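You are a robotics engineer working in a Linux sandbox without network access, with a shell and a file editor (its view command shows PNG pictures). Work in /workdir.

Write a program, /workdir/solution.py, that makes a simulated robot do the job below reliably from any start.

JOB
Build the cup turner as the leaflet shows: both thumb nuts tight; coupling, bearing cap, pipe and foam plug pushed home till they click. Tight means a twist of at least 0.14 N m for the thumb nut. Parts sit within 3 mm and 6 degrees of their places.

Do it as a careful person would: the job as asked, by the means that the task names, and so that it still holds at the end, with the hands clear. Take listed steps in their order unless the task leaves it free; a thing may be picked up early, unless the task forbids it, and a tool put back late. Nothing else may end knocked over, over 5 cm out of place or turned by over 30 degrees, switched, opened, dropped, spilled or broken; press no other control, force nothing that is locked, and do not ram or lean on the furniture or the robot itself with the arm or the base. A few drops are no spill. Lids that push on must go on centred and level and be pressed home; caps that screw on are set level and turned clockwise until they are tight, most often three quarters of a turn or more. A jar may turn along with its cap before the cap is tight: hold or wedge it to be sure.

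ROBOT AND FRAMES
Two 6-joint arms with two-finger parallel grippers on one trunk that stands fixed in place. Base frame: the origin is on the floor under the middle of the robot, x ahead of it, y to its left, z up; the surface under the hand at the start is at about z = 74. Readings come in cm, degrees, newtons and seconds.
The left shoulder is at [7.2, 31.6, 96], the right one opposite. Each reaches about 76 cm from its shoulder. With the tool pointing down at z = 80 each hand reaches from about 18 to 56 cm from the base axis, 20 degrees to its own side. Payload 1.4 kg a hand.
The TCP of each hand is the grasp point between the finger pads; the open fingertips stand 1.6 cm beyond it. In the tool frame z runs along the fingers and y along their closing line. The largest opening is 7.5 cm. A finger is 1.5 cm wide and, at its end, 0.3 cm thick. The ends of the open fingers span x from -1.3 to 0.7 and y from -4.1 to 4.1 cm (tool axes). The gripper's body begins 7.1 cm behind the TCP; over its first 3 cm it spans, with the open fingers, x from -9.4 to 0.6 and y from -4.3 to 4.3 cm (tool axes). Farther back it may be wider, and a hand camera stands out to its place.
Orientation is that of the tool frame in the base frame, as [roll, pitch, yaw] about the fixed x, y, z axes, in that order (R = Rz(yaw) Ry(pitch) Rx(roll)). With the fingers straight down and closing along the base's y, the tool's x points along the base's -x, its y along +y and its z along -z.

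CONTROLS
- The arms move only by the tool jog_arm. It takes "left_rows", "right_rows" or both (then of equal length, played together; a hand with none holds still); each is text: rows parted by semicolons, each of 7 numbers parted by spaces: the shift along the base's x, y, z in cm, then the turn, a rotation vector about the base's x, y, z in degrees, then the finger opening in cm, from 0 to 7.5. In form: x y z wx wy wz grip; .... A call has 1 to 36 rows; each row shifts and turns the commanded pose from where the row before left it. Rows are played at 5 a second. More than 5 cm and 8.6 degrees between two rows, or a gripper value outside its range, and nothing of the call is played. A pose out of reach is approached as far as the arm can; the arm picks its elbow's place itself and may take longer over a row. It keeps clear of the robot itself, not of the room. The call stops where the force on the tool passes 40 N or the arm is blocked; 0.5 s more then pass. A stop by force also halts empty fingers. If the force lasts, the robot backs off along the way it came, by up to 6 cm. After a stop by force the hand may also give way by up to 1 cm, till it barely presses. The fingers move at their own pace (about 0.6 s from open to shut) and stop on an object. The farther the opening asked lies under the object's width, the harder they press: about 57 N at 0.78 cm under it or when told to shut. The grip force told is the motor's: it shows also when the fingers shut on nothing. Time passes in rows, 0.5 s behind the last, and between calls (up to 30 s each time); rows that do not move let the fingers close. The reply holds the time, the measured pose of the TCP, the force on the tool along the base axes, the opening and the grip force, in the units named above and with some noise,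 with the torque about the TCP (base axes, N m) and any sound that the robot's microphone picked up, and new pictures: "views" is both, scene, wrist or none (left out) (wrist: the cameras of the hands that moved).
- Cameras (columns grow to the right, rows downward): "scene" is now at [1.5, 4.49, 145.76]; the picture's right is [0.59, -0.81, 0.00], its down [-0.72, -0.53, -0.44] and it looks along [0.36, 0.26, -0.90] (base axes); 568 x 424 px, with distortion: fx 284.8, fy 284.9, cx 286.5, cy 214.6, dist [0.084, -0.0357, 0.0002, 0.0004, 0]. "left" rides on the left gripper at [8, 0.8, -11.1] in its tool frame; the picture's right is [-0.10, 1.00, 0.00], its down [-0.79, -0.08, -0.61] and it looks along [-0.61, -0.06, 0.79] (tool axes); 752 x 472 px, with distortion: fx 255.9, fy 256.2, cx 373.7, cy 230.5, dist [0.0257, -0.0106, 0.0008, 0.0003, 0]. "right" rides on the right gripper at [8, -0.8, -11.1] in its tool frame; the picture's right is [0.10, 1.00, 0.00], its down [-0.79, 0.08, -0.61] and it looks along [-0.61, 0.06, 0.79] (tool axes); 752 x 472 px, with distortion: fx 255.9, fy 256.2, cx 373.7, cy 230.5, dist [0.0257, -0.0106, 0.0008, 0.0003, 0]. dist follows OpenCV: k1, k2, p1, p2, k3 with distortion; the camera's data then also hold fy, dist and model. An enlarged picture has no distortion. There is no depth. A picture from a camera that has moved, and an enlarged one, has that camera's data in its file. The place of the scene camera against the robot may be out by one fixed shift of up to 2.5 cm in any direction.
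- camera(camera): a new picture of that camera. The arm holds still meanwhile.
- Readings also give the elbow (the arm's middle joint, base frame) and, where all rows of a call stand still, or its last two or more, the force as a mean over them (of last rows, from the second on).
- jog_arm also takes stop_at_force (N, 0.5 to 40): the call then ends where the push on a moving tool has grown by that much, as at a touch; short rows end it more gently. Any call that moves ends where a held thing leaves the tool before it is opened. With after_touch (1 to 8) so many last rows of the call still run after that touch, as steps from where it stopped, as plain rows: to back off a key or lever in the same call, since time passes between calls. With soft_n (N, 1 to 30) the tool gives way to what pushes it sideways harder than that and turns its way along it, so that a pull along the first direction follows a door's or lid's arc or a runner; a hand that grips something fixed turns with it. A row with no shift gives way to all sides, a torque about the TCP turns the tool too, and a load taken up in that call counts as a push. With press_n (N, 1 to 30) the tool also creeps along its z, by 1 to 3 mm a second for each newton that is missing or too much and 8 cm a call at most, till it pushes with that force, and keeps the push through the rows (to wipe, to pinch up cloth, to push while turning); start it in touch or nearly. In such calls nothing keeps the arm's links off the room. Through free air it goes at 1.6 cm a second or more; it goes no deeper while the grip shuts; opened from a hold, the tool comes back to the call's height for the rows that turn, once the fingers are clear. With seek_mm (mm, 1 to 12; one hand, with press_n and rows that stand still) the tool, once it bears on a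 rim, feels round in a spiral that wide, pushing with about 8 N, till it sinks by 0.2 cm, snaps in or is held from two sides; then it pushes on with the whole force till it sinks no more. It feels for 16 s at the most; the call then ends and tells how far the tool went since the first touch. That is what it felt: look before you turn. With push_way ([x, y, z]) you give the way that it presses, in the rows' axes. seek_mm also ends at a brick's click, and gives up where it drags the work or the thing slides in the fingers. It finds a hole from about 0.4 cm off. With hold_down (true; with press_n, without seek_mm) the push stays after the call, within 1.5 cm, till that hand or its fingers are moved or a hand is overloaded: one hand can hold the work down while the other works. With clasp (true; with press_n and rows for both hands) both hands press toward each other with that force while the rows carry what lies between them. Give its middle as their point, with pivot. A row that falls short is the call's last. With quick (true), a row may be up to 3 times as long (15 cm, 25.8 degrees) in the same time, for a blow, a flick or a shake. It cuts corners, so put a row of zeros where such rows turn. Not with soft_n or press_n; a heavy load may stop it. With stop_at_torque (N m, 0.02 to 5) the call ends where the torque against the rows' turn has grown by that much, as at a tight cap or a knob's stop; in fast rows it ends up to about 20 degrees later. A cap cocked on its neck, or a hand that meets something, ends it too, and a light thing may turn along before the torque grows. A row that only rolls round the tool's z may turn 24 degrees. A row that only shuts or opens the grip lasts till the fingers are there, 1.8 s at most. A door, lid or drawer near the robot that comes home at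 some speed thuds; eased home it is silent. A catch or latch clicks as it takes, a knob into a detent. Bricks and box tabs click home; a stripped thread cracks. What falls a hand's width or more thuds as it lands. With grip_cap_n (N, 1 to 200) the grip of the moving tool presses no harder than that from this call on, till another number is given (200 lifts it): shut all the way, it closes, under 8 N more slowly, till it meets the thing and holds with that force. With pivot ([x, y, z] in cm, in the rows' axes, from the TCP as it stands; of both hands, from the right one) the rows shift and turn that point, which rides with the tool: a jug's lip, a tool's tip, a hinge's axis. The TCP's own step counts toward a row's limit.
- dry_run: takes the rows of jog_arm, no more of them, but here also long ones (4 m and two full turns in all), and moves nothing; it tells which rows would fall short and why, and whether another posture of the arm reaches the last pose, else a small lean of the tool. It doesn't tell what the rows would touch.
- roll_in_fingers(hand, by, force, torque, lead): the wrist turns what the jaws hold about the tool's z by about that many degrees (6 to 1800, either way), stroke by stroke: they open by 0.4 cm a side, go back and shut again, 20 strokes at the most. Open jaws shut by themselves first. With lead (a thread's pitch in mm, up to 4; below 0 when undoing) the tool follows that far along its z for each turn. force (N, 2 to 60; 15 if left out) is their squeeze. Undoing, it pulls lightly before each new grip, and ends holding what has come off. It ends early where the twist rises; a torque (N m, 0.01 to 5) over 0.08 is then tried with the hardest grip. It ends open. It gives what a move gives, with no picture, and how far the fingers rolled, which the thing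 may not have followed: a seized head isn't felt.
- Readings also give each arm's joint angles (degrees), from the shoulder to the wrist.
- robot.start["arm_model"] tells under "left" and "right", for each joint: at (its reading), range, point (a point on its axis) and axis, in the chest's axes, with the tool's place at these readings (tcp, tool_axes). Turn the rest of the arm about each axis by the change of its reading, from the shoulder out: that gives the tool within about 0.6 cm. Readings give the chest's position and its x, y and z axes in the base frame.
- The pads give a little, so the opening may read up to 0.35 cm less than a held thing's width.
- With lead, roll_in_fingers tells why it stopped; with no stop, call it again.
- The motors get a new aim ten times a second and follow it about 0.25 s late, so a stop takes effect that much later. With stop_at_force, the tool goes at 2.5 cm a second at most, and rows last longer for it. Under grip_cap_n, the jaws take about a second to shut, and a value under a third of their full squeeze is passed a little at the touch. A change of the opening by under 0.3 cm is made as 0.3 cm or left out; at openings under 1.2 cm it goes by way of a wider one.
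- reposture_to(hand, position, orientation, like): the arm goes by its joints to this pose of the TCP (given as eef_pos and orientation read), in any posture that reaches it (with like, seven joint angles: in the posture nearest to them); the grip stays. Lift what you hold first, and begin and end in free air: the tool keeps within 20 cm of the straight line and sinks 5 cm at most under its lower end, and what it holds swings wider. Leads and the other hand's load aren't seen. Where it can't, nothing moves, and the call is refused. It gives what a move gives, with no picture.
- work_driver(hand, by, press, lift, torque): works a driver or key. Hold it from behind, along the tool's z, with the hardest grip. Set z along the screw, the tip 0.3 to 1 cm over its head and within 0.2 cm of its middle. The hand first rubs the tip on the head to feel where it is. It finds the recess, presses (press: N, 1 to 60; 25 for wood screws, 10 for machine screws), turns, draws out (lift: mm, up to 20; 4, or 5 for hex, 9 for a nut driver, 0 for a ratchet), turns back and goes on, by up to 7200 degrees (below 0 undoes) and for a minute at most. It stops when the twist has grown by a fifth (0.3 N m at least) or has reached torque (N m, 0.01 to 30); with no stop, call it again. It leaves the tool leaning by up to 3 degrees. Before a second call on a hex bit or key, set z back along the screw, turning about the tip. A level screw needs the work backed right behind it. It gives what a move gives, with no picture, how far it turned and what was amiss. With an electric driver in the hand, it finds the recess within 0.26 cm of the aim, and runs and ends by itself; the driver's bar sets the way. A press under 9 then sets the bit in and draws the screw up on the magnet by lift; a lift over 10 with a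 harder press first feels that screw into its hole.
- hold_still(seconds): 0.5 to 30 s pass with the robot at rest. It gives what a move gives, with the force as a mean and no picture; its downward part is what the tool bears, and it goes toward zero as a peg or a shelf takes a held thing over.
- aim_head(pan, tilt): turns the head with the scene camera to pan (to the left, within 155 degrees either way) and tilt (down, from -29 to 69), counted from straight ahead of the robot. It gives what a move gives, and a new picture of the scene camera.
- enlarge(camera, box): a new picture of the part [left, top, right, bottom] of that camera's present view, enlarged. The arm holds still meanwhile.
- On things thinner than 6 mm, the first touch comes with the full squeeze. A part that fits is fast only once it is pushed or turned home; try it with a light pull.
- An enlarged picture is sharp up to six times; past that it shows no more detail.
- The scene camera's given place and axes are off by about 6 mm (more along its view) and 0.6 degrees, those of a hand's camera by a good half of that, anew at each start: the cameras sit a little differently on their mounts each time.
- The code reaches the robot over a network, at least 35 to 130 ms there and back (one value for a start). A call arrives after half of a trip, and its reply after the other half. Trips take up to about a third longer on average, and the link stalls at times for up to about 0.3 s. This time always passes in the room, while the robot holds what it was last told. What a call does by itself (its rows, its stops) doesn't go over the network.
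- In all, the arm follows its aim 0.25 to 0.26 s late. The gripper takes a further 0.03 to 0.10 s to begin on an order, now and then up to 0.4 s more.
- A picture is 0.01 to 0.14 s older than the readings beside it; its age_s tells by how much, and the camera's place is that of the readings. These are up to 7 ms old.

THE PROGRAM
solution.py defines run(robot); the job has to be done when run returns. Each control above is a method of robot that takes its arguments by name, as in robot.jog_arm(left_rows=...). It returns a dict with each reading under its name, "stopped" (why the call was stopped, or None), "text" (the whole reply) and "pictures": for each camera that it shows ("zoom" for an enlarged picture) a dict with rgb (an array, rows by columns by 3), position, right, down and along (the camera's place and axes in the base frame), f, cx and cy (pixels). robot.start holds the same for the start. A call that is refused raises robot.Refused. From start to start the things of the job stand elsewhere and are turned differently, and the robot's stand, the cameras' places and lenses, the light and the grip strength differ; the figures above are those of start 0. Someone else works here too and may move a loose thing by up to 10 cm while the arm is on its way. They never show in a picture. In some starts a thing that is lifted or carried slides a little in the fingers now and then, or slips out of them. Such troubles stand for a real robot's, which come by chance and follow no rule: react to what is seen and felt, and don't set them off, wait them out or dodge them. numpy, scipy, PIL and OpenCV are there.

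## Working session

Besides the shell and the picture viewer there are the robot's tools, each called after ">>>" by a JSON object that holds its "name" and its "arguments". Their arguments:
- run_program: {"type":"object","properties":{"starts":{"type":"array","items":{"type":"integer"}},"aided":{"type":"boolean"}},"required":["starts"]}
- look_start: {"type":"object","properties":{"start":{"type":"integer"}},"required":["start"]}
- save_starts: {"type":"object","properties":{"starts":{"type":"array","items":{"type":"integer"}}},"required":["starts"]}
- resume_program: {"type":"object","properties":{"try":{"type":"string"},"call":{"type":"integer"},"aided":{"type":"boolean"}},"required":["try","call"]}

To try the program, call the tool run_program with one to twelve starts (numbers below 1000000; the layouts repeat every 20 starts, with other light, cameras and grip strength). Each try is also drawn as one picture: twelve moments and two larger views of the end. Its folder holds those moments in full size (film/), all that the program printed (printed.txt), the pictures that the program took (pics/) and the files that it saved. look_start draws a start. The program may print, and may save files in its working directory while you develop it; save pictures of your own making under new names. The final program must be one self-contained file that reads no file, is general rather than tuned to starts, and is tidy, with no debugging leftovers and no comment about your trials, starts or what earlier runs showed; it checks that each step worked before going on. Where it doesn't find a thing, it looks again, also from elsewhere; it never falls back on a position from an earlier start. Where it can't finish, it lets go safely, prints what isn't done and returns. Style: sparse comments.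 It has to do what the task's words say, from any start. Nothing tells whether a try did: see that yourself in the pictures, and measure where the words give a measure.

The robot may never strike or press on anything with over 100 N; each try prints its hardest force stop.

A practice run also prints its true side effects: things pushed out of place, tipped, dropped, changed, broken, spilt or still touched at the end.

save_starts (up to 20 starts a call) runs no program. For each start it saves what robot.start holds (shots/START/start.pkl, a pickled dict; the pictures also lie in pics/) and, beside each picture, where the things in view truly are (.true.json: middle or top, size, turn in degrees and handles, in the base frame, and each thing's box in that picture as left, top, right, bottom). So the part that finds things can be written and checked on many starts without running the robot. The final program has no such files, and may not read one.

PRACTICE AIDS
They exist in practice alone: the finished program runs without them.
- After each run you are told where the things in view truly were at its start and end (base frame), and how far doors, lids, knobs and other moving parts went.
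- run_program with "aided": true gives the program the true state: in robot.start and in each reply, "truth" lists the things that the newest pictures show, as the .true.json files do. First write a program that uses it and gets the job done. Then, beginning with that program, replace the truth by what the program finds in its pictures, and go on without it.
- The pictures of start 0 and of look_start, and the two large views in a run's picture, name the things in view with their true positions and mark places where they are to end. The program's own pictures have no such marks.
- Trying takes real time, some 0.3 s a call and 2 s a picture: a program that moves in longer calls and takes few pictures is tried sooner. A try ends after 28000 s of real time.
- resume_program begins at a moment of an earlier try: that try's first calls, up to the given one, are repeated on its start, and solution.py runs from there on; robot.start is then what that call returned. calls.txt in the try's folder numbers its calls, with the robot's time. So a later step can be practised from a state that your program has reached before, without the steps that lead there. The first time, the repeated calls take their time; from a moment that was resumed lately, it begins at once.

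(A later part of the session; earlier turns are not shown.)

```bash
cd /workdir; cat src/a_geom.py src/b_mesh.py src/c_parts.py
```

```text
"""Builds the cup turner.

Models of the parts are fitted to the pictures. One Kalman filter holds the poses of all things together with the
errors of the arms and cameras, so a held part can be brought onto its place by sight.
Lengths are in cm, angles in degrees, and poses are 4x4 matrices.
"""
import itertools
from collections import namedtuple

import cv2
import numpy as np
from scipy.ndimage import gaussian_filter1d
from scipy.spatial.transform import Rotation

X, Y, Z = np.eye(3)
SAME = np.eye(4)
RAD = np.pi / 180
norm = np.linalg.norm
inv = np.linalg.inv


class Trouble(Exception):
    """A step did not work out."""


# ---------------------------------------------------------------- geometry

def unit(v):
    return np.asarray(v, float) / (norm(v, axis=-1, keepdims=True) + 1e-12)


def rot(vector):
    return cv2.Rodrigues(np.asarray(vector, float) * RAD)[0]


def pose(p=(0, 0, 0), R=np.eye(3)):
    T = np.eye(4)
    T[:3, 3], T[:3, :3] = p, R
    return T


def turn(vector):
    return pose(R=rot(vector))


def about(axis, degrees):
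    """Turns about a coordinate axis, one for each angle."""
    a = np.asarray(degrees) * RAD
    T = np.tile(SAME, a.shape + (1, 1))
    i, j = (axis + 1) % 3, (axis + 2) % 3
    T[..., i, i] = T[..., j, j] = np.cos(a)
    T[..., j, i], T[..., i, j] = np.sin(a), -np.sin(a)
    return T


def apply(T, points):
    return np.asarray(points, float) @ T[:3, :3].T + T[:3, 3]


def gap(A, B):
    """Shift and turn that lead from pose A to pose B, in their common axes."""
    return np.r_[B[:3, 3] - A[:3, 3], Rotation.from_matrix(B[:3, :3] @ A[:3, :3].T).as_rotvec(degrees=True)]


def nudged(T, step):
    return pose(T[:3, 3] + step[:3], rot(step[3:]) @ T[:3, :3])


def shifted(T, shift):
    T = T.copy()
    T[..., :3, 3] += shift
    return T


def angle(a, b):
    return np.arccos(np.clip((unit(a) * unit(b)).sum(-1), -1, 1)) / RAD


def between(a, b):
    """The smallest rotation that takes direction a to direction b."""
    axis = np.cross(a, b)
    if norm(axis) < 1e-9:
        axis = np.cross(a, np.eye(3)[np.argmin(np.abs(a))])
    return rot(unit(axis) * angle(a, b))


def heading(v):
    return np.arctan2(v[1], v[0]) / RAD


def wrap(a, period=360):
    return (a + period / 2) % period - period / 2


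def skew(v):
    return np.array([[0, -v[2], v[1]], [v[2], 0, -v[0]], [-v[1], v[0], 0]])


def spread(shift, turns):
    return np.r_[np.broadcast_to(shift, 3), np.broadcast_to(turns, 3)]


# ---------------------------------------------------------------- meshes

def triangles(face):
    """Ear clipping of a flat polygon."""
    normal = np.cross(face, np.roll(face, -1, 0)).sum(0)
    left, out = list(range(len(face))), []
    while len(left) > 3:
        for k in range(len(left)):
            ear = face[[left[k - 2], left[k - 1], left[k]]]
            sides = np.roll(ear, -1, 0) - ear
            others = face[[i for i in left if i not in (left[k - 2], left[k - 1], left[k])]]
            inside = (np.cross(sides, others[:, None] - ear) @ normal > -1e-9).all(1)
            if np.cross(sides[0], sides[1]) @ normal > -1e-9 and not inside.any():
                break
        out.append(ear)
        left.pop(k - 1)
    return out + [face[left]]


def prism(outline, z0, z1, T=SAME):
    """Faces of a counter-clockwise outline drawn out along z."""
    low, high = (apply(T, [(*p, z) for p in outline]) for z in (z0, z1))
    walls = [np.array([low[i - 1], low[i], high[i], high[i - 1]]) for i in range(len(low))]
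    return [low[::-1], high] + walls


def box(xs, ys, zs):
    return prism([(xs[0], ys[0]), (xs[1], ys[0]), (xs[1], ys[1]), (xs[0], ys[1])], *zs)


def lathe(profile, T=SAME, n=40):
    """Faces of a profile of (radius, z), listed with the solid on its left, turned about z."""
    a = (np.arange(n) + 0.5) * 2 * np.pi / n
    rings = [apply(T, np.c_[r * np.cos(a), r * np.sin(a), np.full(n, z)]) for r, z in profile]
    faces = []
    for (r0, _), (r1, _), p, q in zip(profile, profile[1:], rings, rings[1:]):
        for i in range(n):
            corners = [p[i - 1], p[i], q[i], q[i - 1]]
            faces.append(np.array(corners[1:] if r0 == 0 else corners[:3] if r1 == 0 else corners))
    return faces


def pocket(xs, ys, top, depth):
    """Walls and floor of a rectangular hollow."""
    faces = box(xs, ys, (top - depth, top))
    return [f[::-1] for f in faces[:1] + faces[2:]]


def plate(xs, ys, zs, hollows):
    """Faces of a box with hollows (xs, ys, depth) in its top."""
    faces = box(xs, ys, zs)
    del faces[1]
    gx = sorted({*xs, *(v for h in hollows for v in h[0])})
    gy = sorted({*ys, *(v for h in hollows for v in h[1])})
    for cx, cy in itertools.product(zip(gx, gx[1:]), zip(gy, gy[1:])):
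        if not any(h[0][0] < np.mean(cx) < h[0][1] and h[1][0] < np.mean(cy) < h[1][1] for h in hollows):
            faces.append(box(cx, cy, zs)[1])
    for hx, hy, depth in hollows:
        faces += pocket(hx, hy, zs[1], depth)
    return faces


class Mesh:
    """Triangles that hide things, and the edges that a camera may see."""

    def __init__(self, *solids, rings=()):
        tris, edges = [], []
        for faces in solids:
            sides = {}
            for face in faces:
                normal = unit(np.cross(face, np.roll(face, -1, 0)).sum(0))
                tris += triangles(face)
                for p, q in zip(face, np.roll(face, -1, 0)):
                    key = frozenset((tuple(p.round(6)), tuple(q.round(6))))
                    sides.setdefault(key, [p, q]).append(normal)
            for side in sides.values():
                if len(side) == 3:
                    side += self.neighbours(faces, *side)
                if len(side) > 3 and side[2] @ side[3] < 0.998:
                    edges.append(side[:4])
        for centre, axis, radius in rings:
            a = np.arange(21) * np.pi / 10
            points = centre + radius * np.c_[np.cos(a), np.sin(a), 0 * a] @ between(Z, axis).T
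            edges += [[p, q, axis, 0 * axis] for p, q in zip(points, points[1:])]
        self.tris = np.array(tris)
        self.p, self.q, self.n1, self.n2 = np.array(edges).transpose(1, 0, 2)
        self.crease = (self.n1 * self.n2).sum(1) < 0.87
        self.corners = np.unique(self.tris.reshape(-1, 3).round(4), axis=0)
        self.middle = (self.corners.min(0) + self.corners.max(0)) / 2
        self.radius = norm(self.corners - self.middle, axis=1).max()

    @staticmethod
    def neighbours(faces, p, q, own):
        """Normal of the face that meets the edge p-q along a shorter stretch of it."""
        for face in faces:
            t = (face - p) @ unit(q - p)
            on = (norm(face - p - np.outer(t, unit(q - p)), axis=1) < 1e-6) & (t > -1e-6) & (t < norm(q - p) + 1e-6)
            normal = unit(np.cross(face, np.roll(face, -1, 0)).sum(0))
            if on.sum() > 1 and abs(normal @ own) < 0.99:
                return [normal]
        return []

    def surface(self, spacing):
        """Points spread over the faces, and more densely along the edges."""
        a, b, c = self.tris.transpose(1, 0, 2)
        area = norm(np.cross(b - a, c - a), axis=1) / 2
        rng = np.random.default_rng(0)
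        k = rng.choice(len(area), int(area.sum() / spacing ** 2) + 1, p=area / area.sum())
        faces = np.einsum('ij,ijk->ik', rng.dirichlet([1, 1, 1], len(k)), self.tris[k])
        edges = [np.linspace(p, q, int(2 * norm(q - p) / spacing) + 2)
                 for p, q in zip(self.p[self.crease], self.q[self.crease])]
        points = np.concatenate([self.corners] + edges + [faces])
        return points[np.unique(np.floor(points * 3 / spacing), axis=0, return_index=True)[1]]


Block = namedtuple('Block', 'T half round')


def block(xs, ys, zs):
    bounds = np.array([xs, ys, zs], float)
    return Block(pose(bounds.mean(1)), np.ptp(bounds, axis=1) / 2, False)


def rod(radius, z0, z1, T=SAME):
    return Block(T @ pose((0, 0, (z0 + z1) / 2)), np.array([radius, radius, (z1 - z0) / 2]), True)


def carried(blocks, T):
    return [Block(T @ b.T, b.half, b.round) for b in blocks]


class Solids:
    """Boxes and cylinders to keep clear of."""

    def __init__(self, blocks):
        self.back = inv(np.array([b.T for b in blocks]))
        self.half = np.array([b.half for b in blocks])
        self.round = np.array([b.round for b in blocks])

    def distances(self, points, which=slice(None)):
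        back, half = self.back[which], self.half[which][:, None]
        local = np.abs(points @ back[:, :3, :3].transpose(0, 2, 1) + back[:, None, :3, 3])
        rods = self.round[which]
        local[rods, :, 0] = np.hypot(local[rods, :, 0], local[rods, :, 1])
        local[rods, :, 1] = 0
        out = local - half
        return norm(np.maximum(out, 0), axis=2) + np.minimum(out.max(2), 0)

    def clearance(self, balls, enough=3.0):
        """Least distance to the balls, given as rows of centre and radius."""
        centres, radii = balls[:, :3], balls[:, 3]
        middle = centres.mean(0)
        near = self.distances(middle[None])[:, 0] < (norm(centres - middle, axis=1) + radii).max() + enough
        return min(enough, (self.distances(centres, near) - radii).min()) if near.any() else enough


def balls(points, radius):
    return np.c_[points, np.full(len(points), radius)]


def moved(T, rows):
    return np.c_[apply(T, rows[:, :3]), rows[:, 3]]


# ---------------------------------------------------------------- the parts, each with x along the pipe and z up

LEVEL = pose(R=[[0, 0, 1], [1, 0, 0], [0, 1, 0]])
HALF_TURN = about(2, [0, 180])
ANY_ROLL = about(0, np.arange(0, 360, 15))
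Grip = namedtuple('Grip', 'T width cost')


def grips(point, closing, width, depths=(0.5,), cost=0.0):
    """Tool poses all round a closing line; depths tell how far beyond the TCP that line lies."""
    start = pose(point, between(Y, closing))
    return [Grip(start @ T @ flip @ pose((0, 0, -depth)), width, cost + 0.6 * k)
            for T in about(1, np.arange(0, 360, 15)) for flip in HALF_TURN for k, depth in enumerate(depths)]


def rest(up, height):
    return pose((0, 0, height), between(up, Z))


class Shape:
    """twins: turns that change nothing. rests: the ways it can lie on a flat top."""

    def __init__(self, mesh, blocks, rests, holds=(), twins=(SAME,), colour=None):
        self.mesh, self.blocks, self.rests, self.colour = mesh, blocks, rests, colour
        self.grips, self.twins = list(holds), np.array(twins)
        self.balls = balls(mesh.surface(max(1.0, mesh.radius / 4)), 0.0)


def upright(thickness, top, radius, mouth, stud, stud_top):
    half = [(2.3, -1.5), (2.5, -1.3), (2.5, 0), (5, 0), (5, top - 0.4), (4.6, top), (radius + mouth, top),
            (radius, top - mouth)]
    arc = [(radius * np.cos(a), 7.5 - radius * np.sin(a)) for a in np.linspace(0, np.pi, 13)]
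    xs, pin = (-thickness / 2, thickness / 2), [(0, top - 0.3), (0.3, top - 0.3), (0.3, stud_top - 0.08),
                                                (0.22, stud_top), (0, stud_top)]
    mesh = Mesh(prism(half + arc + [(-y, z) for y, z in half[::-1]], *xs, LEVEL),
                *[lathe(pin, pose((0, y, 0)), 16) for y in (-stud, stud)])
    blocks = [block(xs, (-2.5, 2.5), (-1.5, 0)), block(xs, (-5, 5), (0, 7.5 - radius))]
    for s in (-1, 1):
        blocks += [block(xs, (s * radius, s * 5), (0, top)), rod(0.3, top, stud_top, pose((0, s * stud, 0)))]
    prong = (radius + 5) / 2
    holds = grips((0, prong - 0.3, 6.5), X, thickness) + grips((0, prong, 7.5), X, thickness, cost=0.5)
    holds += grips((0, 0, 4.6), X, thickness, cost=-0.5) + grips((0, prong, 8.2), Y, 5 - radius, (0.7,), 3)
    return Shape(mesh, blocks, [rest(X, thickness / 2), rest(Y, 5)], holds, HALF_TURN, 'wood')


def beam(width, length, height, holes, top_radius, low_radius, colour):
    size = [(-v / 2, v / 2) for v in (width, length, height)]
    rings = [(np.array([0, y, s * height / 2]), s * Z, r)
             for y in (-holes, holes) for s, r in ((1, top_radius), (-1, low_radius))]
    holds = grips((0, 0, 0), X, width, (1.1, 1.4)) + grips((0, 0, 0), Z, height, (1.1, 1.4), 1)
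    for axis, size_across in ((X, width), (Z, height)):
        holds += grips((0, 0.27 * length, 0), axis, size_across, (1.1, 1.4), 2.5)
    return Shape(Mesh(box(*size), rings=rings), [block(*size)],
                 [rest(Z, height / 2), rest(X, width / 2), rest(-Z, height / 2)], holds, HALF_TURN, colour)


def make_base():
    hollows = [((-12.45, -10.55), (-2.55, 2.55), 1.7), ((-1.15, 0.15), (-2.55, 2.55), 1.7),
               ((2.89, 14.09), (-2.92, 2.92), 0.4)]
    blocks = [block((-15, 15), (s * 2.9, s * 6), (0, 2.1)) for s in (-1, 1)]
    for x0, x1, top in ((-15, -12.45, 2.1), (-12.45, -10.55, 0.4), (-10.55, 2.89, 2.1), (2.89, 15, 1.7)):
        blocks.append(block((x0, x1), (-3, 3), (0, top)))
    return Shape(Mesh(plate((-15, 15), (-6, 6), (0.3, 2.1), hollows)), blocks, [SAME], colour='wood')


def make_motor():
    body = [(0, -1.2), (2.7, -1.2), (2.7, -1.03), (2.46, -1.03), (2.46, 1.16), (0, 1.16)]
    shaft = [(0, 1), (0.35, 1), (0.35, 2.7), (0.25, 2.8), (0, 2.8)]
    ears = [((0.99, 1.16), ys, (-0.58, 0.58)) for ys in ((2.42, 3.3), (-3.3, -2.42))]
    mesh = Mesh(lathe(body, LEVEL), lathe(shaft, LEVEL, 20), *[box(*ear) for ear in ears])
    blocks = [rod(2.46, -1.2, 1.16, LEVEL), rod(2.7, -1.2, -1.03, LEVEL), rod(0.35, 1, 2.8, LEVEL)]
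    holds = grips((-0.02, 0, 1.5), X, 2.36, (0.6, 0.9)) + grips((-0.2, 0, 0), Z, 5.4, (0.8,), 3)
    rests = [pose((0, 0, 2.55), rot(6 * Y) @ rot(roll * X)) for roll in (0, -45, 45)] + [rest(X, 1.2)]
    return Shape(mesh, blocks + [block(*ear) for ear in ears], rests, holds, about(0, [0, 180]))


def make_nut():
    profile = [(0, -0.65), (0.68, -0.65), (0.68, -0.2), (0.97, -0.2), (1.05, -0.12), (1.05, 0.57), (0.97, 0.65),
               (0, 0.65)]
    mesh = Mesh(lathe(profile), rings=[(0.65 * Z, Z, 0.32), (-0.65 * Z, -Z, 0.38)])
    return Shape(mesh, [rod(1.05, -0.2, 0.65), rod(0.68, -0.65, 0)], [rest(Z, 0.65), rest(-Z, 0.65), rest(X, 1.05)],
                 grips((0, 0, 0.22), Y, 2.1, (0.85, 1.15)), about(2, np.arange(0, 360, 15)), 'gold')


def make_coupling():
    profile = [(0, -0.6), (0.37, -0.6), (0.37, -1.65), (0.52, -1.8), (1.25, -1.8), (1.35, -1.7), (1.35, 1.8),
               (1.25, 1.8), (1.1, 1.65), (1.1, 0), (0, 0)]
    return Shape(Mesh(lathe(profile, LEVEL)), [rod(1.35, -1.8, 1.8, LEVEL)],
                 [rest(Z, 1.35), rest(X, 1.8), rest(-X, 1.8)], grips((0.3, 0, 0), Y, 2.7, (0.6, 0.9)), ANY_ROLL)


def make_bush():
    half = [(1.14, -0.76), (1.29, -0.91), (1.8, -0.91), (1.8, -0.66), (1.45, -0.66)]
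    profile = half + [(r, -z) for r, z in half[::-1]] + half[:1]
    holds = grips((0, 0, 0.9), X, 1.82) + grips((0, 0, 0), Y, 3.6, (0.9,), 3)
    return Shape(Mesh(lathe(profile, LEVEL)), [rod(1.8, -0.91, 0.91, LEVEL)], [rest(Z, 1.8), rest(X, 0.91)], holds,
                 [a @ b for a in ANY_ROLL for b in HALF_TURN], 'black')


def make_pipe():
    profile = [(0.8, -10), (0.97, -10), (1.07, -9.9), (1.07, 9.9), (0.97, 10), (0.8, 10), (0.8, -10)]
    band = [(1.02, 2.7), (1.075, 2.7), (1.075, 5.7), (1.02, 5.7)]
    holds = grips((1, 0, 0), Y, 2.14, (0.7, 1.0)) + grips((4, 0, 0), Y, 2.14, (0.7, 1.0), 1.5)
    return Shape(Mesh(lathe(profile, LEVEL, 28), lathe(band, LEVEL, 28)), [rod(1.07, -10, 10, LEVEL)],
                 [rest(Z, 1.07)], holds, ANY_ROLL, 'blue')


def make_foam():
    profile = [(0, 1.2), (1.09, 1.2), (1.09, -2.6), (1.29, -2.8), (2.7, -2.8), (2.9, -2.6), (2.9, 1.6), (2.4, 2.8),
               (0, 2.8)]
    holds = [Grip(pose((0, 0, 2.9), rot(90 * Z) @ rot(180 * Y)) @ flip, 5.6, 0) for flip in HALF_TURN]
    return Shape(Mesh(lathe(profile, LEVEL)), [rod(2.9, -2.8, 2.8, LEVEL)], [rest(Z, 2.9), rest(X, 2.8), rest(-X, 2.8)],
                 holds, ANY_ROLL, 'green')


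def make_tray():
    size = (-5.5, 5.5), (-2.8, 2.8), (-0.9, 0.9)
    holds = grips((0, 0, 0.2), Y, 5.6, (0.9, 1.2)) + grips((3, 0, 0.2), Y, 5.6, (0.9, 1.2), 1.5)
    holds += grips((0, 1.8, 0), Z, 1.8, cost=4) + grips((5.35, 0, 0.45), X, 0.3, (0.95,), 4)
    holds += grips((0, 2.65, 0.45), Y, 0.3, (0.95,), 2.5) + grips((2.5, 2.65, 0.45), Y, 0.3, (0.95,), 3.5)
    holds += grips((-2.5, 2.65, 0.45), Y, 0.3, (0.95,), 3.5)
    blocks = [block(*size[:2], (-0.9, -0.55))]
    for s in (-1, 1):
        blocks += [block((s * 5.2, s * 5.5), *size[1:]), block(size[0], (s * 2.5, s * 2.8), size[2])]
    return Shape(Mesh(plate(*size, [((-5.2, 5.2), (-2.5, 2.5), 1.45)])), blocks,
                 [rest(Z, 0.9), rest(-Z, 0.9), rest(Y, 2.8)], holds, HALF_TURN, 'pink')


def make_slab(xs, ys, zs, T=SAME):
    return Shape(Mesh([apply(T, face) for face in box(xs, ys, zs)]), carried([block(xs, ys, zs)], T), [SAME])


def make_shapes():
    board, nut = make_slab((-12, 12), (-14, 14), (0, 1.8)), make_nut()
    return {
        'base': make_base(), 'motor board': board, 'pipe board': board,
        'leaflet': make_slab((-24, 24), (0, 0.1), (0, 30.5), turn(-29 * X)),
        'motor upright': upright(1.8, 9.85, 2.53, 0.2, 3.7, 12.05),
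        'pipe upright': upright(1.2, 9.0, 1.5, 0.1, 3.0, 10.0),
        'drip tray': make_tray(), 'motor': make_motor(), 'clamp bar': beam(1.8, 10, 1.2, 3.7, 0.36, 0.36, 'brown'),
        'first nut': nut, 'second nut': nut, 'coupling': make_coupling(), 'bush': make_bush(),
        'bearing cap': beam(1.2, 8, 1.4, 3.0, 0.31, 0.41, 'red'), 'pipe': make_pipe(), 'foam plug': make_foam(),
    }
```

```bash
cd /workdir; cat src/d_vision.py src/e_arm.py
```

```text
# ---------------------------------------------------------------- pictures

class Node:
    """A pose, relative to a parent, that pictures may correct."""

    def __init__(self, parent=None, local=SAME):
        self.parent, self.local, self.slot = parent, local, None

    @property
    def T(self):
        return self.local if self.parent is None else self.parent.T @ self.local

    def estimate(self):
        return self.local

    def correct(self, estimate, step):
        self.local = nudged(estimate, step)

    def twists(self):
        """The shift at the origin and the turn that each of the node's unknowns causes."""
        R = np.eye(3) if self.parent is None else self.parent.T[:3, :3]
        return np.block([[R, skew(self.T[:3, 3]) @ R * RAD], [np.zeros((3, 3)), R]])


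Item = namedtuple('Item', 'mesh node offset', defaults=[SAME])


def camera_pose(data):
    return pose(data['position'], Rotation.from_matrix(np.c_[data['right'], data['down'], data['along']]).as_matrix())


class Picture:
    def __init__(self, data, node):
        self.node, self.rgb = node, np.ascontiguousarray(data['rgb'])
        self.size = np.array(self.rgb.shape[1::-1])
        self.f = np.array([data['f'], data.get('fy', data['f'])])
        self.centre = np.array([data['cx'], data['cy']]) - 0.5
        self.dist = np.asarray(data.get('dist', np.zeros(5)))
        self.tone = cv2.GaussianBlur(np.sqrt(self.rgb.astype(np.float32) + 12) * 20, (0, 0), 0.7)
        rough = cv2.Laplacian(self.tone, cv2.CV_32F)
        self.grain = max(0.35, 0.69 * float(np.median(norm(rough[::3, ::3], axis=2))))

    def pixels(self, local):
        """Pixels of points given in the camera's frame."""
        u = local[..., :2] / np.maximum(local[..., 2:], 0.1)
        if self.dist.any():
            k1, k2, p1, p2 = self.dist[:4]
            x, y = u[..., :1], u[..., 1:]
            r2 = np.minimum(x * x + y * y, 3)
            u = u * (1 + k1 * r2 + k2 * r2 * r2) + np.concatenate(
                [2 * p1 * x * y + p2 * (r2 + 2 * x * x), p1 * (r2 + 2 * y * y) + 2 * p2 * x * y], -1)
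        return u * self.f + self.centre

    def project(self, points):
        return self.pixels(apply(inv(self.node.T), points))

    def on_level(self, pixel, z):
        u = (np.asarray(pixel) - self.centre) / self.f
        for _ in range(4):
            u = u + (pixel - self.pixels(np.r_[u, 1])) / self.f
        ray, eye = self.node.T[:3, :3] @ np.r_[u, 1], self.node.T[:3, 3]
        return eye + ray * (z - eye[2]) / ray[2]

    def inside(self, pixels, border=0):
        return ((pixels >= border) & (pixels <= self.size - 1 - border)).all(-1)

    def edge_maps(self, shrink):
        """The picture's edges, sorted into eight directions and a little widened."""
        tone = cv2.resize(self.tone, None, fx=1 / shrink, fy=1 / shrink, interpolation=cv2.INTER_AREA)
        gx, gy = (cv2.Sobel(tone, cv2.CV_32F, *d) / 8 for d in ((1, 0), (0, 1)))
        xx, xy, yy = (gx * gx).sum(2), (gx * gy).sum(2), (gy * gy).sum(2)
        size, way = np.sqrt(xx + yy), 0.5 * np.arctan2(2 * xy, xx - yy)
        trust = edge_trust(np.maximum(size - cv2.GaussianBlur(size, (0, 0), 1.6), 0) / self.grain)
        maps = []
        for k in range(8):
            m = cv2.dilate((trust * np.cos(way - k * np.pi / 8) ** 12).astype(np.float32), np.ones((3, 3), np.uint8))
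            m = cv2.GaussianBlur(m, (0, 0), 0.9)
            maps.append(m - 0.7 * cv2.blur(m, (21, 21)))
        return maps


def edge_trust(strength):
    return strength ** 2 / (strength ** 2 + 1) * (0.6 + 0.4 * strength / (strength + 6))


def shift_scores(maps, pixels, layers, reach):
    """Mean value of the maps under the pixels, for every shift of up to reach."""
    h, w = maps[0].shape
    total = np.zeros((2 * reach + 1,) * 2, np.float32)
    for (x, y), k in zip(np.round(pixels).astype(int).tolist(), layers):
        x0, x1, y0, y1 = max(x - reach, 0), min(x + reach + 1, w), max(y - reach, 0), min(y + reach + 1, h)
        if x0 < x1 and y0 < y1:
            total[y0 - y + reach:y1 - y + reach, x0 - x + reach:x1 - x + reach] += maps[k][y0:y1, x0:x1]
    return total / max(len(pixels), 1)


def peak(scores):
    row, column = np.unravel_index(scores.argmax(), scores.shape)
    return scores[row, column], np.array([column, row]) - len(scores) // 2


def hidden(eye, items, points):
    """Which points, given in the frame of the camera at eye, lie behind the items."""
    rays, back, behind = unit(points).astype(np.float32), inv(eye), np.zeros(len(points), bool)
    for item in items:
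        T = back @ item.node.T @ item.offset
        near = np.flatnonzero(~behind & (norm(np.cross(rays, apply(T, item.mesh.middle)), axis=1) < item.mesh.radius))
        if not len(near):
            continue
        a, b, c = apply(T, item.mesh.tris).transpose(1, 0, 2)
        normal = np.cross(b - a, c - a)
        height = (normal * a).sum(1)
        a, b, c, normal, height = (v[height < 0] for v in (a, b, c, normal, height))
        hit = True
        for side in (np.cross(a, b), np.cross(b, c), np.cross(c, a)):
            hit = hit & (rays[near] @ unit(side).T.astype(np.float32) < -2e-6)
        i, j = np.nonzero(hit)
        reach = height[j] / np.minimum((rays[near[i]] * normal[j]).sum(1), -1e-12)
        behind[near[i[reach < norm(points[near[i]], axis=1) - 0.08]]] = True
    return behind


class Track:
    """The points on one item's visible edges in one picture, and the picture's edges near them."""

    def __init__(self, pic, item, others, spacing=6.0):
        self.pic, self.item, self.spacing = pic, item, spacing
        mesh, T = item.mesh, inv(pic.node.T) @ item.node.T @ item.offset
        view = unit(inv(T)[:3, 3] - (mesh.p + mesh.q) / 2)
        f1, f2 = (mesh.n1 * view).sum(1), (mesh.n2 * view).sum(1)
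        p, q = apply(T, mesh.p), apply(T, mesh.q)
        shown = np.flatnonzero(((f1 * f2 < 0) | mesh.crease & (np.maximum(f1, f2) > 0.02))
                               & (np.maximum(p, q)[:, 2] > 2))
        length = np.minimum(norm(pic.pixels(q[shown]) - pic.pixels(p[shown]), axis=1), 2000)
        ends = np.cumsum(length)
        at = np.arange(spacing / 2, ends[-1] if len(ends) else 0, spacing)
        k = np.searchsorted(ends, at)
        way = (mesh.q - mesh.p)[shown[k]]
        local = mesh.q[shown[k]] - ((ends[k] - at) / length[k])[:, None] * way
        points = apply(T, local)
        keep = pic.inside(pic.pixels(points), 4) & (norm(points[:, :2], axis=1) < 1.7 * points[:, 2] - 1)
        keep[keep] = ~hidden(pic.node.T, [item] + [o for o in others if o is not item], points[keep])
        self.local, self.way, self.count = local[keep], unit(way[keep]), int(keep.sum())
        self.locate()

    def locate(self):
        T = self.item.node.T @ self.item.offset
        self.points = apply(T, self.local)
        self.pixels = self.pic.project(self.points)
        along = unit(self.pic.project(self.points + 0.02 * self.way @ T[:3, :3].T) - self.pixels)
        self.normal = along[:, ::-1] * (1, -1)
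        self.scale = self.pic.f[0] / apply(inv(self.pic.node.T), self.points)[:, 2]

    def layers(self):
        return (np.round(np.arctan2(self.normal[:, 1], self.normal[:, 0]) * 8 / np.pi).astype(int) % 8).tolist()

    def scan(self, reach):
        """Finds the strongest few picture edges along each point's normal."""
        self.origin, self.across = self.pixels, self.normal
        steps = np.arange(-int(reach) - 3, int(reach) + 3.1, 0.5)
        along = self.normal[:, ::-1] * (-1, 1)
        profile = 0
        for t in (-3, -1.5, 0, 1.5, 3):
            grid = ((self.pixels + t * along)[:, None] + steps[:, None] * self.normal[:, None]).astype(np.float32)
            profile += cv2.remap(self.pic.tone, grid, None, cv2.INTER_LINEAR, borderMode=cv2.BORDER_REPLICATE) / 5
        slope = norm(gaussian_filter1d(profile, 1.3, axis=1, order=1, mode='nearest'), axis=2) * 2
        ridge = slope - gaussian_filter1d(slope, 6, axis=1, mode='nearest')
        a, b, c = slope[:, :-2], slope[:, 1:-1], slope[:, 2:]
        strength = np.where((b > a) & (b >= c), np.maximum(ridge[:, 1:-1], 0), 0)
        place = steps[1:-1] + 0.25 * (a - c) / np.minimum(a - 2 * b + c, -1e-6)
        best = np.argsort(-strength, axis=1)[:, :5]
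        self.offsets = np.take_along_axis(place, best, 1)
        self.trust = edge_trust(np.take_along_axis(strength, best, 1) / self.pic.grain)

    def match(self, width):
        """Distance to the matching picture edge, and a weight for it."""
        miss = self.offsets - ((self.pixels - self.origin) * self.across).sum(1)[:, None]
        odds = self.trust * np.exp(-0.5 * (miss / np.maximum(width, 0.022 * self.scale)[:, None]) ** 2)
        return (odds ** 2 * miss).sum(1) / ((odds ** 2).sum(1) + 1e-12), odds.max(1)

    def slopes(self):
        """How the pixels move as the item shifts and turns about the middle of the points."""
        ahead = self.pic.project(self.points[:, None] + 0.001 * np.eye(3))
        shift = (ahead - self.pixels[:, None]).transpose(0, 2, 1) / 0.001
        return np.concatenate([shift, np.cross((self.points - self.points.mean(0))[:, None], shift) * RAD], 2)

    def evidence(self, width):
        """Normal equations of that shift and turn; one picture is trusted only so far."""
        miss, weight = self.match(width)
        w = np.sqrt(weight) / (2 * np.hypot(0.3 + 0.25 * width, 0.008 * self.scale))
        J = np.einsum('ijk,ij->ik', self.slopes(), self.across) * w[:, None]
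        sight = self.points.mean(0) - self.pic.node.T[:3, 3]
        floor = np.diag(spread(0.012, 0.1) ** 2)
        floor[:3, :3] += np.outer(sight, sight) * 0.002 ** 2
        soften = inv(np.eye(6) + J.T @ J @ floor)
        return soften @ J.T @ J, soften @ J.T @ (miss * w)


def agreement(tracks, node=None):
    """How well the points found picture edges, from 0 to about 0.9, and how many points there are."""
    odds = np.concatenate([np.zeros(0)] + [t.match(1.1)[1] for t in tracks if node in (None, t.item.node)])
    return (float(odds.mean()) if len(odds) else 0.0), len(odds)


# ---------------------------------------------------------------- what is known

class Belief:
    """The joint covariance of all nodes, and its update by pictures."""

    def __init__(self):
        self.nodes, self.P = [], np.zeros((0, 0))
        self.random = np.random.default_rng(1)

    def reset(self, node, sigma):
        if node.slot is None:
            node.slot = np.arange(len(sigma)) + len(self.P)
            self.nodes.append(node)
            self.P = np.pad(self.P, (0, len(sigma)))
        self.P[node.slot], self.P[:, node.slot] = 0, 0
        self.loosen(node, sigma)

    def loosen(self, node, sigma):
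        self.P[node.slot, node.slot] += np.square(sigma)

    def fade(self, slots, keep, sigma):
        self.P[slots] *= keep
        self.P[:, slots] *= keep
        self.P[slots, slots] += (1 - keep ** 2) * np.square(sigma)

    def recast(self, node, J):
        """Makes the node's unknowns these sums of the former unknowns."""
        self.P[node.slot] = J @ self.P
        self.P[:, node.slot] = self.P @ J.T

    def measure(self, J, miss, sigma):
        before = self.state()
        gain = self.P @ J.T @ inv(J @ self.P @ J.T + np.diag(np.square(sigma)))
        self.restore(before, gain @ miss)
        self.P -= gain @ J @ self.P
        self.P = (self.P + self.P.T) / 2

    def state(self):
        return [n.estimate() for n in self.nodes], self.P.copy()

    def restore(self, state, step=None):
        step = np.zeros(len(self.P)) if step is None else step
        for node, estimate in zip(self.nodes, state[0]):
            node.correct(estimate, step[node.slot])
        self.P = state[1].copy()

    def slopes(self, node, other, point):
        """How the unknowns shift a point of node, and turn node, against the other node."""
        J = np.zeros((6, len(self.P)))
        for link, sign in ((node, 1), (other, -1)):
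            while link is not None:
                if link.slot is not None:
                    J[:, link.slot] += sign * link.twists()
                link = link.parent
        J[:3] -= skew(point) @ J[3:] * RAD
        return J

    def track_slopes(self, track):
        return self.slopes(track.item.node, track.pic.node, track.points.mean(0))

    def blur(self, track):
        """How far off the track may be, in pixels."""
        J, S = self.track_slopes(track), track.slopes()
        return float(np.sqrt(((S @ (J @ self.P @ J.T)) * S).sum((1, 2)).mean()))

    def fit(self, pic, items, others, reach, step=None):
        """Draws the items' edges onto those of the picture; returns the tracks."""
        before, size, caps = self.state(), len(self.P), {}
        step = np.zeros(size) if step is None else step
        self.restore(before, step)
        while True:
            tracks = [t for t in (Track(pic, item, others) for item in items) if t.count > 2]
            for t in tracks:
                t.cap = caps.setdefault(id(t.item), 1 + 1.5 * self.blur(t))
                t.scan(1.3 * min(reach, 2 * t.cap))
            for share in (0.6, 0.48, 0.38, 0.3):
                H, g = np.zeros((size, size)), np.zeros(size)
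                for t in tracks:
                    J, (h, pull) = self.track_slopes(t), t.evidence(min(max(reach * share, 0.9), t.cap))
                    H += J.T @ h @ J
                    g += J.T @ pull
                narrowed = np.linalg.solve(np.eye(size) + before[1] @ H, before[1])
                step = narrowed @ (g + H @ step)
                self.restore(before, step)
                for t in tracks:
                    t.locate()
            if reach <= 3:
                self.P = (narrowed + narrowed.T) / 2
                return tracks
            reach = max(3, reach * 0.42)

    def leads(self, pic, tracks, tries):
        """Starting points for a fit, from a coarse search over what the covariance allows."""
        J = np.concatenate([t.slopes() @ self.track_slopes(t) for t in tracks])
        pixels, layers = np.concatenate([t.pixels for t in tracks]), sum((t.layers() for t in tracks), [])
        values, vectors = np.linalg.eigh(self.P)
        root = vectors * np.sqrt(np.maximum(values, 0))
        moves = J @ root
        reach = min(2.6 * norm(moves.mean(0), axis=1).max(), 170)
        shrink = int(np.clip(reach / 22, 1, 4))
        maps, found = pic.edge_maps(shrink), []
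        for k in range(tries):
            bend = moves @ self.random.normal(size=len(root)) * (k > 0)
            bend -= bend.mean(0)
            score, shift = peak(shift_scores(maps, (pixels + bend + 0.5) / shrink - 0.5, layers, int(reach / shrink) + 2))
            found.append((score, bend + shift * shrink))
        kept = []
        for _, move in sorted(found, key=lambda f: -f[0]):
            if len(kept) < 3 and all(norm(move - other, axis=1).mean() > 4 * shrink for other in kept):
                kept.append(move)
        A = moves.reshape(-1, len(root)) / shrink / 3
        return [root @ np.linalg.solve(A.T @ A + np.eye(len(root)), A.T @ move.ravel() / shrink / 3) for move in kept]


# ---------------------------------------------------------------- the arms

LOW, HIGH = np.array([-148, -88, 2, -88, 2, -118]), np.array([173, 118, 165, 88, 178, 118])
TOOL, BACK_OFF = pose((4.4, 0, 16.64)), pose((0, 0, -4.5))
STIFFNESS = np.array([1.4, 1.4, 1.4, 0.18, 0.18, 0.18])  # N m for each degree that a joint is short of its aim
FRICTION = np.array([0.25, 0.8, 0.4, 0.55, 0.45, 0.35])
SLACK = np.array([0.05, 0.07, 0.09, 0.12, 0.14, 0.2])
WIDEST, TIP = 7.5, 1.52
TRUNK = Solids([block((-20, 16.8), (-43.7, 43.7), (78.4, 86.6)), rod(7, 60, 150)]
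               + [rod(6.6, 80, 107, pose((6, y, 0))) for y in (-30, 30)])
# Cross-sections of a finger: z, x of the back edge, and y of the inner and outer face
FINGER = [(1.28, -0.45, -0.03, 0.24), (0.98, -0.75, -0.02, 0.37), (0.08, -1.77, 0.03, 0.53), (-1.12, -2.81, 0.1, 0.72),
          (-2.32, -3.86, 0.16, 1.19), (-3.92, -5.5, 0.24, 1.85), (-5, -9.2, 0.3, 2.28), (-5.52, -9.2, 0.33, 2.49),
          (-6.3, -9.2, 0.37, 2.47)]


def finger(sign):
    rings = []
    for z, back, inner, outer in FINGER[::-1]:
        front = 0.52 if z > 1 else 0.63 - 0.01 * z
        rings.append(np.array([(back, inner, z), (front, inner, z), (front, outer, z), (back, outer, z)]))
    faces = [rings[0][::-1], rings[-1]]
    faces += [np.array([p[i - 1], p[i], q[i], q[i - 1]]) for p, q in zip(rings, rings[1:]) for i in range(4)]
    return Mesh([(face * (1, sign, 1))[::sign] for face in faces])


class Arm(Node):
    """The true pose of a TCP. Its unknowns are the joints' offsets, their sag, and their slack of the moment."""

    def __init__(self, robot, side, belief):
        super().__init__()
        self.robot, self.side, self.belief = robot, side, belief
        self.sign = s = -1 if side == 'left' else 1
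        self.shoulder = np.array([6, -30 * s, 96])
        self.joints = [(self.shoulder, 2, s, 0), ((2, 0, 0), 1, 1, 0), ((0, 0, 26.4), 1, 1, 0),
                       ((-6, 0, 24.5), 1, 1, 0), ((0, 0, 7.4), 0, s, 90), ((0, 0, 0), 2, s, 0)]
        self.errors = np.r_[np.zeros(6), 0.5, 0.5, 0.3, np.zeros(6)]
        self.q, self.held, self.order = None, None, WIDEST
        belief.reset(self, np.r_[1.6, 1.6, 1.6, 2.5, 2.5, 3.2, 0.6, 0.6, 0.6, SLACK])
        self.read(robot.start)
        self.aim = self.q
        mount = camera_pose({'position': (8, -0.8 * s, -11.1), 'right': (0.098 * s, 0.995, 0),
                             'down': (-0.786, 0.0775 * s, -0.613), 'along': (-0.61, 0.06 * s, 0.79)})
        self.camera = Node(self, mount)
        belief.reset(self.camera, spread(0.32, 0.3))
        self.fingers = {k: finger(k) for k in (1, -1)}
        self.finger_balls = {k: balls(mesh.surface(1.3), 0.0) for k, mesh in self.fingers.items()}
        for rows in self.finger_balls.values():
            rows[:, 3] = np.clip(-0.06 * rows[:, 2], 0, None)
            rows[rows[:, 2] > 1.2, 2] = TIP
        self.body_blocks = [block((-9.5, 0.9), (-4.7, 4.7), (-9.3, -6.3)), rod(3.2, -21, -9, pose((-4.4, 0, 0))),
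                            block((-2, 8), (-1.2, 1.2), (-15.5, -11.5))]
        self.body_blocks += carried([block((-1.6, 1.6), (-1.6, 1.6), (-3, 0))], mount)
        self.body = Mesh(box((-9.5, 0.9), (-4.9, 4.9), (-9.3, -6.35)), box((-7.4, -1.4), (-3, 3), (-21, -9)))
        self.body_balls = np.concatenate([
            balls(Mesh(box((-9.2, 0.6), (-4.4, 4.4), (-9, -6.6))).surface(2.6), 0.8),
            balls([(-4.4, 0, z) for z in (-11, -14, -17)], 4.2), balls(apply(mount, [(0, 0, -1.3)]), 2.9),
            balls([(x, 0, -13.5) for x in (1, 3.5, 6)], 1.8)])
        # Links as (joint, from, to, radius)
        self.links = [(1, (0, 0, 8), (0, 0, 26.4), 5.5), (2, (-4, 0, 0), (-6, 0, 24.5), 4.8),
                      (3, (0, 0, 0), (0, 0, 7.4), 4.5), (3, (0, 0, 7.4), (-6.5, 0, 7.4), 4.2)]

    def frames(self, q):
        T, out = SAME, []
        for k, (offset, axis, sign, zero) in enumerate(self.joints):
            T = T @ shifted(about(axis, sign * (q[..., k] - zero)), offset)
            out.append(T)
        return out

    def forward(self, q):
        return self.frames(q)[-1] @ TOOL

    def inverse(self, T):
        """Joint angles for tool poses; not a number where the pose is too far."""
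        wrist = T @ inv(TOOL)
        x, y, z = np.moveaxis(wrist[..., :3, 3] - self.shoulder, -1, 0)
        swing = np.arctan2(y, x) / RAD
        M = about(2, -swing) @ wrist
        pitch = np.arctan2(M[..., 0, 2], M[..., 2, 2]) % (2 * np.pi)
        u, v, forearm = np.hypot(x, y) - 2 - 7.4 * np.sin(pitch), z - 7.4 * np.cos(pitch), np.hypot(6, 24.5)
        cosine = (u * u + v * v - 26.4 ** 2 - forearm ** 2) / (2 * 26.4 * forearm)
        bend = np.arccos(np.where(np.abs(cosine) < 1, cosine, np.nan))
        upper = (np.arctan2(u, v) - np.arctan2(forearm * np.sin(bend), 26.4 + forearm * np.cos(bend))) / RAD
        elbow = (bend + np.arctan2(6, 24.5)) / RAD
        return np.stack([self.sign * swing, upper, elbow, pitch / RAD - upper - elbow,
                         90 - self.sign * np.arcsin(np.clip(M[..., 1, 2], -1, 1)) / RAD,
                         self.sign * np.arctan2(M[..., 1, 0], M[..., 1, 1]) / RAD], -1)

    def error_slopes(self, q):
        """How the unknowns add to the joint readings; sag goes with each joint's lever."""
        levers = np.sin(np.cumsum(q[..., 1:4], -1) * RAD) * (1.0, 0.9, 0.7)
        S = np.tile(np.c_[np.eye(6), np.zeros((6, 3)), np.eye(6)], q.shape[:-1] + (1, 1))
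        S[..., [1, 2, 3], [6, 7, 8]] = np.cumsum(levers[..., ::-1], -1)[..., ::-1] - (1.5, 0.9, 0.1)
        return S

    def true(self, q):
        return q + self.error_slopes(q) @ self.errors

    def readings_for(self, T):
        true = self.inverse(T)
        return true - self.error_slopes(true - self.errors[:6]) @ self.errors

    def ease(self, T):
        """How far the joints stay from their limits, and the elbow from being straight."""
        q = self.readings_for(T)
        return np.nan_to_num(np.minimum(np.minimum(q - LOW, HIGH - q).min(-1), q[..., 2] - 26), nan=-99)

    def play(self):
        return np.r_[np.zeros(9), 2 * SLACK]

    def estimate(self):
        return self.errors

    def correct(self, estimate, step):
        self.errors = estimate + step
        self.local = self.forward(self.true(self.q))

    def twists(self):
        columns = []
        for T, (_, axis, sign, _) in zip(self.frames(self.true(self.q)), self.joints):
            columns.append(np.r_[np.cross(T[:3, 3], T[:3, axis]) * RAD, T[:3, axis]] * sign)
        return np.array(columns).T @ self.error_slopes(self.q)

    def read(self, reply):
        R = Rotation.from_euler('xyz', reply[self.side + '_orientation'], degrees=True).as_matrix()
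        q = self.inverse(pose(reply[self.side + '_eef_pos'], R))
        if np.isnan(q).any():
            q = np.delete(reply[self.side + '_joint angles'], 2)
        keep = 1 if self.q is None else np.exp(-norm(q - self.q) / 25)
        self.belief.fade(self.slot[9:], keep, SLACK)
        self.q, self.opening = q, reply[self.side + '_gripper_width']
        self.force, self.moment = np.array(reply[self.side + '_ft_force']), np.array(reply[self.side + '_moment'])
        self.correct(self.errors * np.r_[np.ones(9), np.full(6, keep)], 0)

    def finger_items(self):
        return [Item(mesh, self, pose((0, k * self.opening / 2, 0))) for k, mesh in self.fingers.items()]

    def hand_balls(self, opening):
        fingers = [rows + (0, k * opening / 2, 0, 0) for k, rows in self.finger_balls.items()]
        return np.concatenate(fingers + [self.body_balls])

    def link_balls(self, q):
        frames = self.frames(q)
        return np.concatenate([balls(apply(frames[k], np.linspace(a, b, int(norm(np.subtract(a, b)) / 5) + 2)), r)
                               for k, a, b, r in self.links])

    def blocks(self, q=None, opening=None):
        frames = self.frames(self.true(self.q if q is None else q))
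        half, hand = (self.opening if opening is None else opening) / 2, list(self.body_blocks)
        for k in (1, -1):
            for upper, lower in zip(FINGER[:1] + FINGER[2:6], FINGER[2:6] + FINGER[-1:]):
                hand.append(block((lower[1], 0.7), (k * half, k * (half + lower[3])), (lower[0], upper[0])))
        out = carried(hand, frames[-1] @ TOOL)
        for k, a, b, r in self.links:
            way = np.subtract(b, a)
            out.append(rod(r - 0.7, -3, norm(way) + 3, frames[k] @ pose(a, between(Z, way))))
        return out

    def line(self, T, pace=1.0, start=None):
        """Joint readings along a straight move to the pose T, in steps of about pace."""
        start = self.T if start is None else start
        step = gap(start, T)
        n = int(max(norm(step[:3]), norm(step[3:]) / 2.5) / pace) + 1
        return self.readings_for(np.array([nudged(start, step * (k + 1) / n) for k in range(n)]))

    def aims(self, path):
        """Commands for a path of joint readings, each joint led by its friction."""
        last, way, out = self.q, np.zeros(6), []
        for q in path:
            moves = np.abs(q - last) > 0.15
            way = np.where(moves, np.sign(q - last), way)
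            last = np.where(moves, q, last)
            out.append(q + way * FRICTION)
        return out

    def give(self, q, point, force):
        """How far the aims have to lie beyond the joints for a push with that force at that point."""
        torques = [sign * (T[..., :3, axis] * np.cross(point - T[..., :3, 3], force)).sum(-1) / 100
                   for T, (_, axis, sign, _) in zip(self.frames(q), self.joints)]
        return np.stack(torques, -1) / STIFFNESS

    def strides(self, start, aim, length):
        step = gap(self.forward(start), self.forward(aim)) / length
        return int(max(norm(step[:3]) / 4.6, norm(step[3:]) / 8)) + 1

    def rows(self, start, aim, count):
        poses = self.forward(np.linspace(start, aim, count + 1))
        return [' '.join(f'{v:.4f}' for v in (*gap(a, b), min(self.order, WIDEST))) for a, b in zip(poses, poses[1:])]
```

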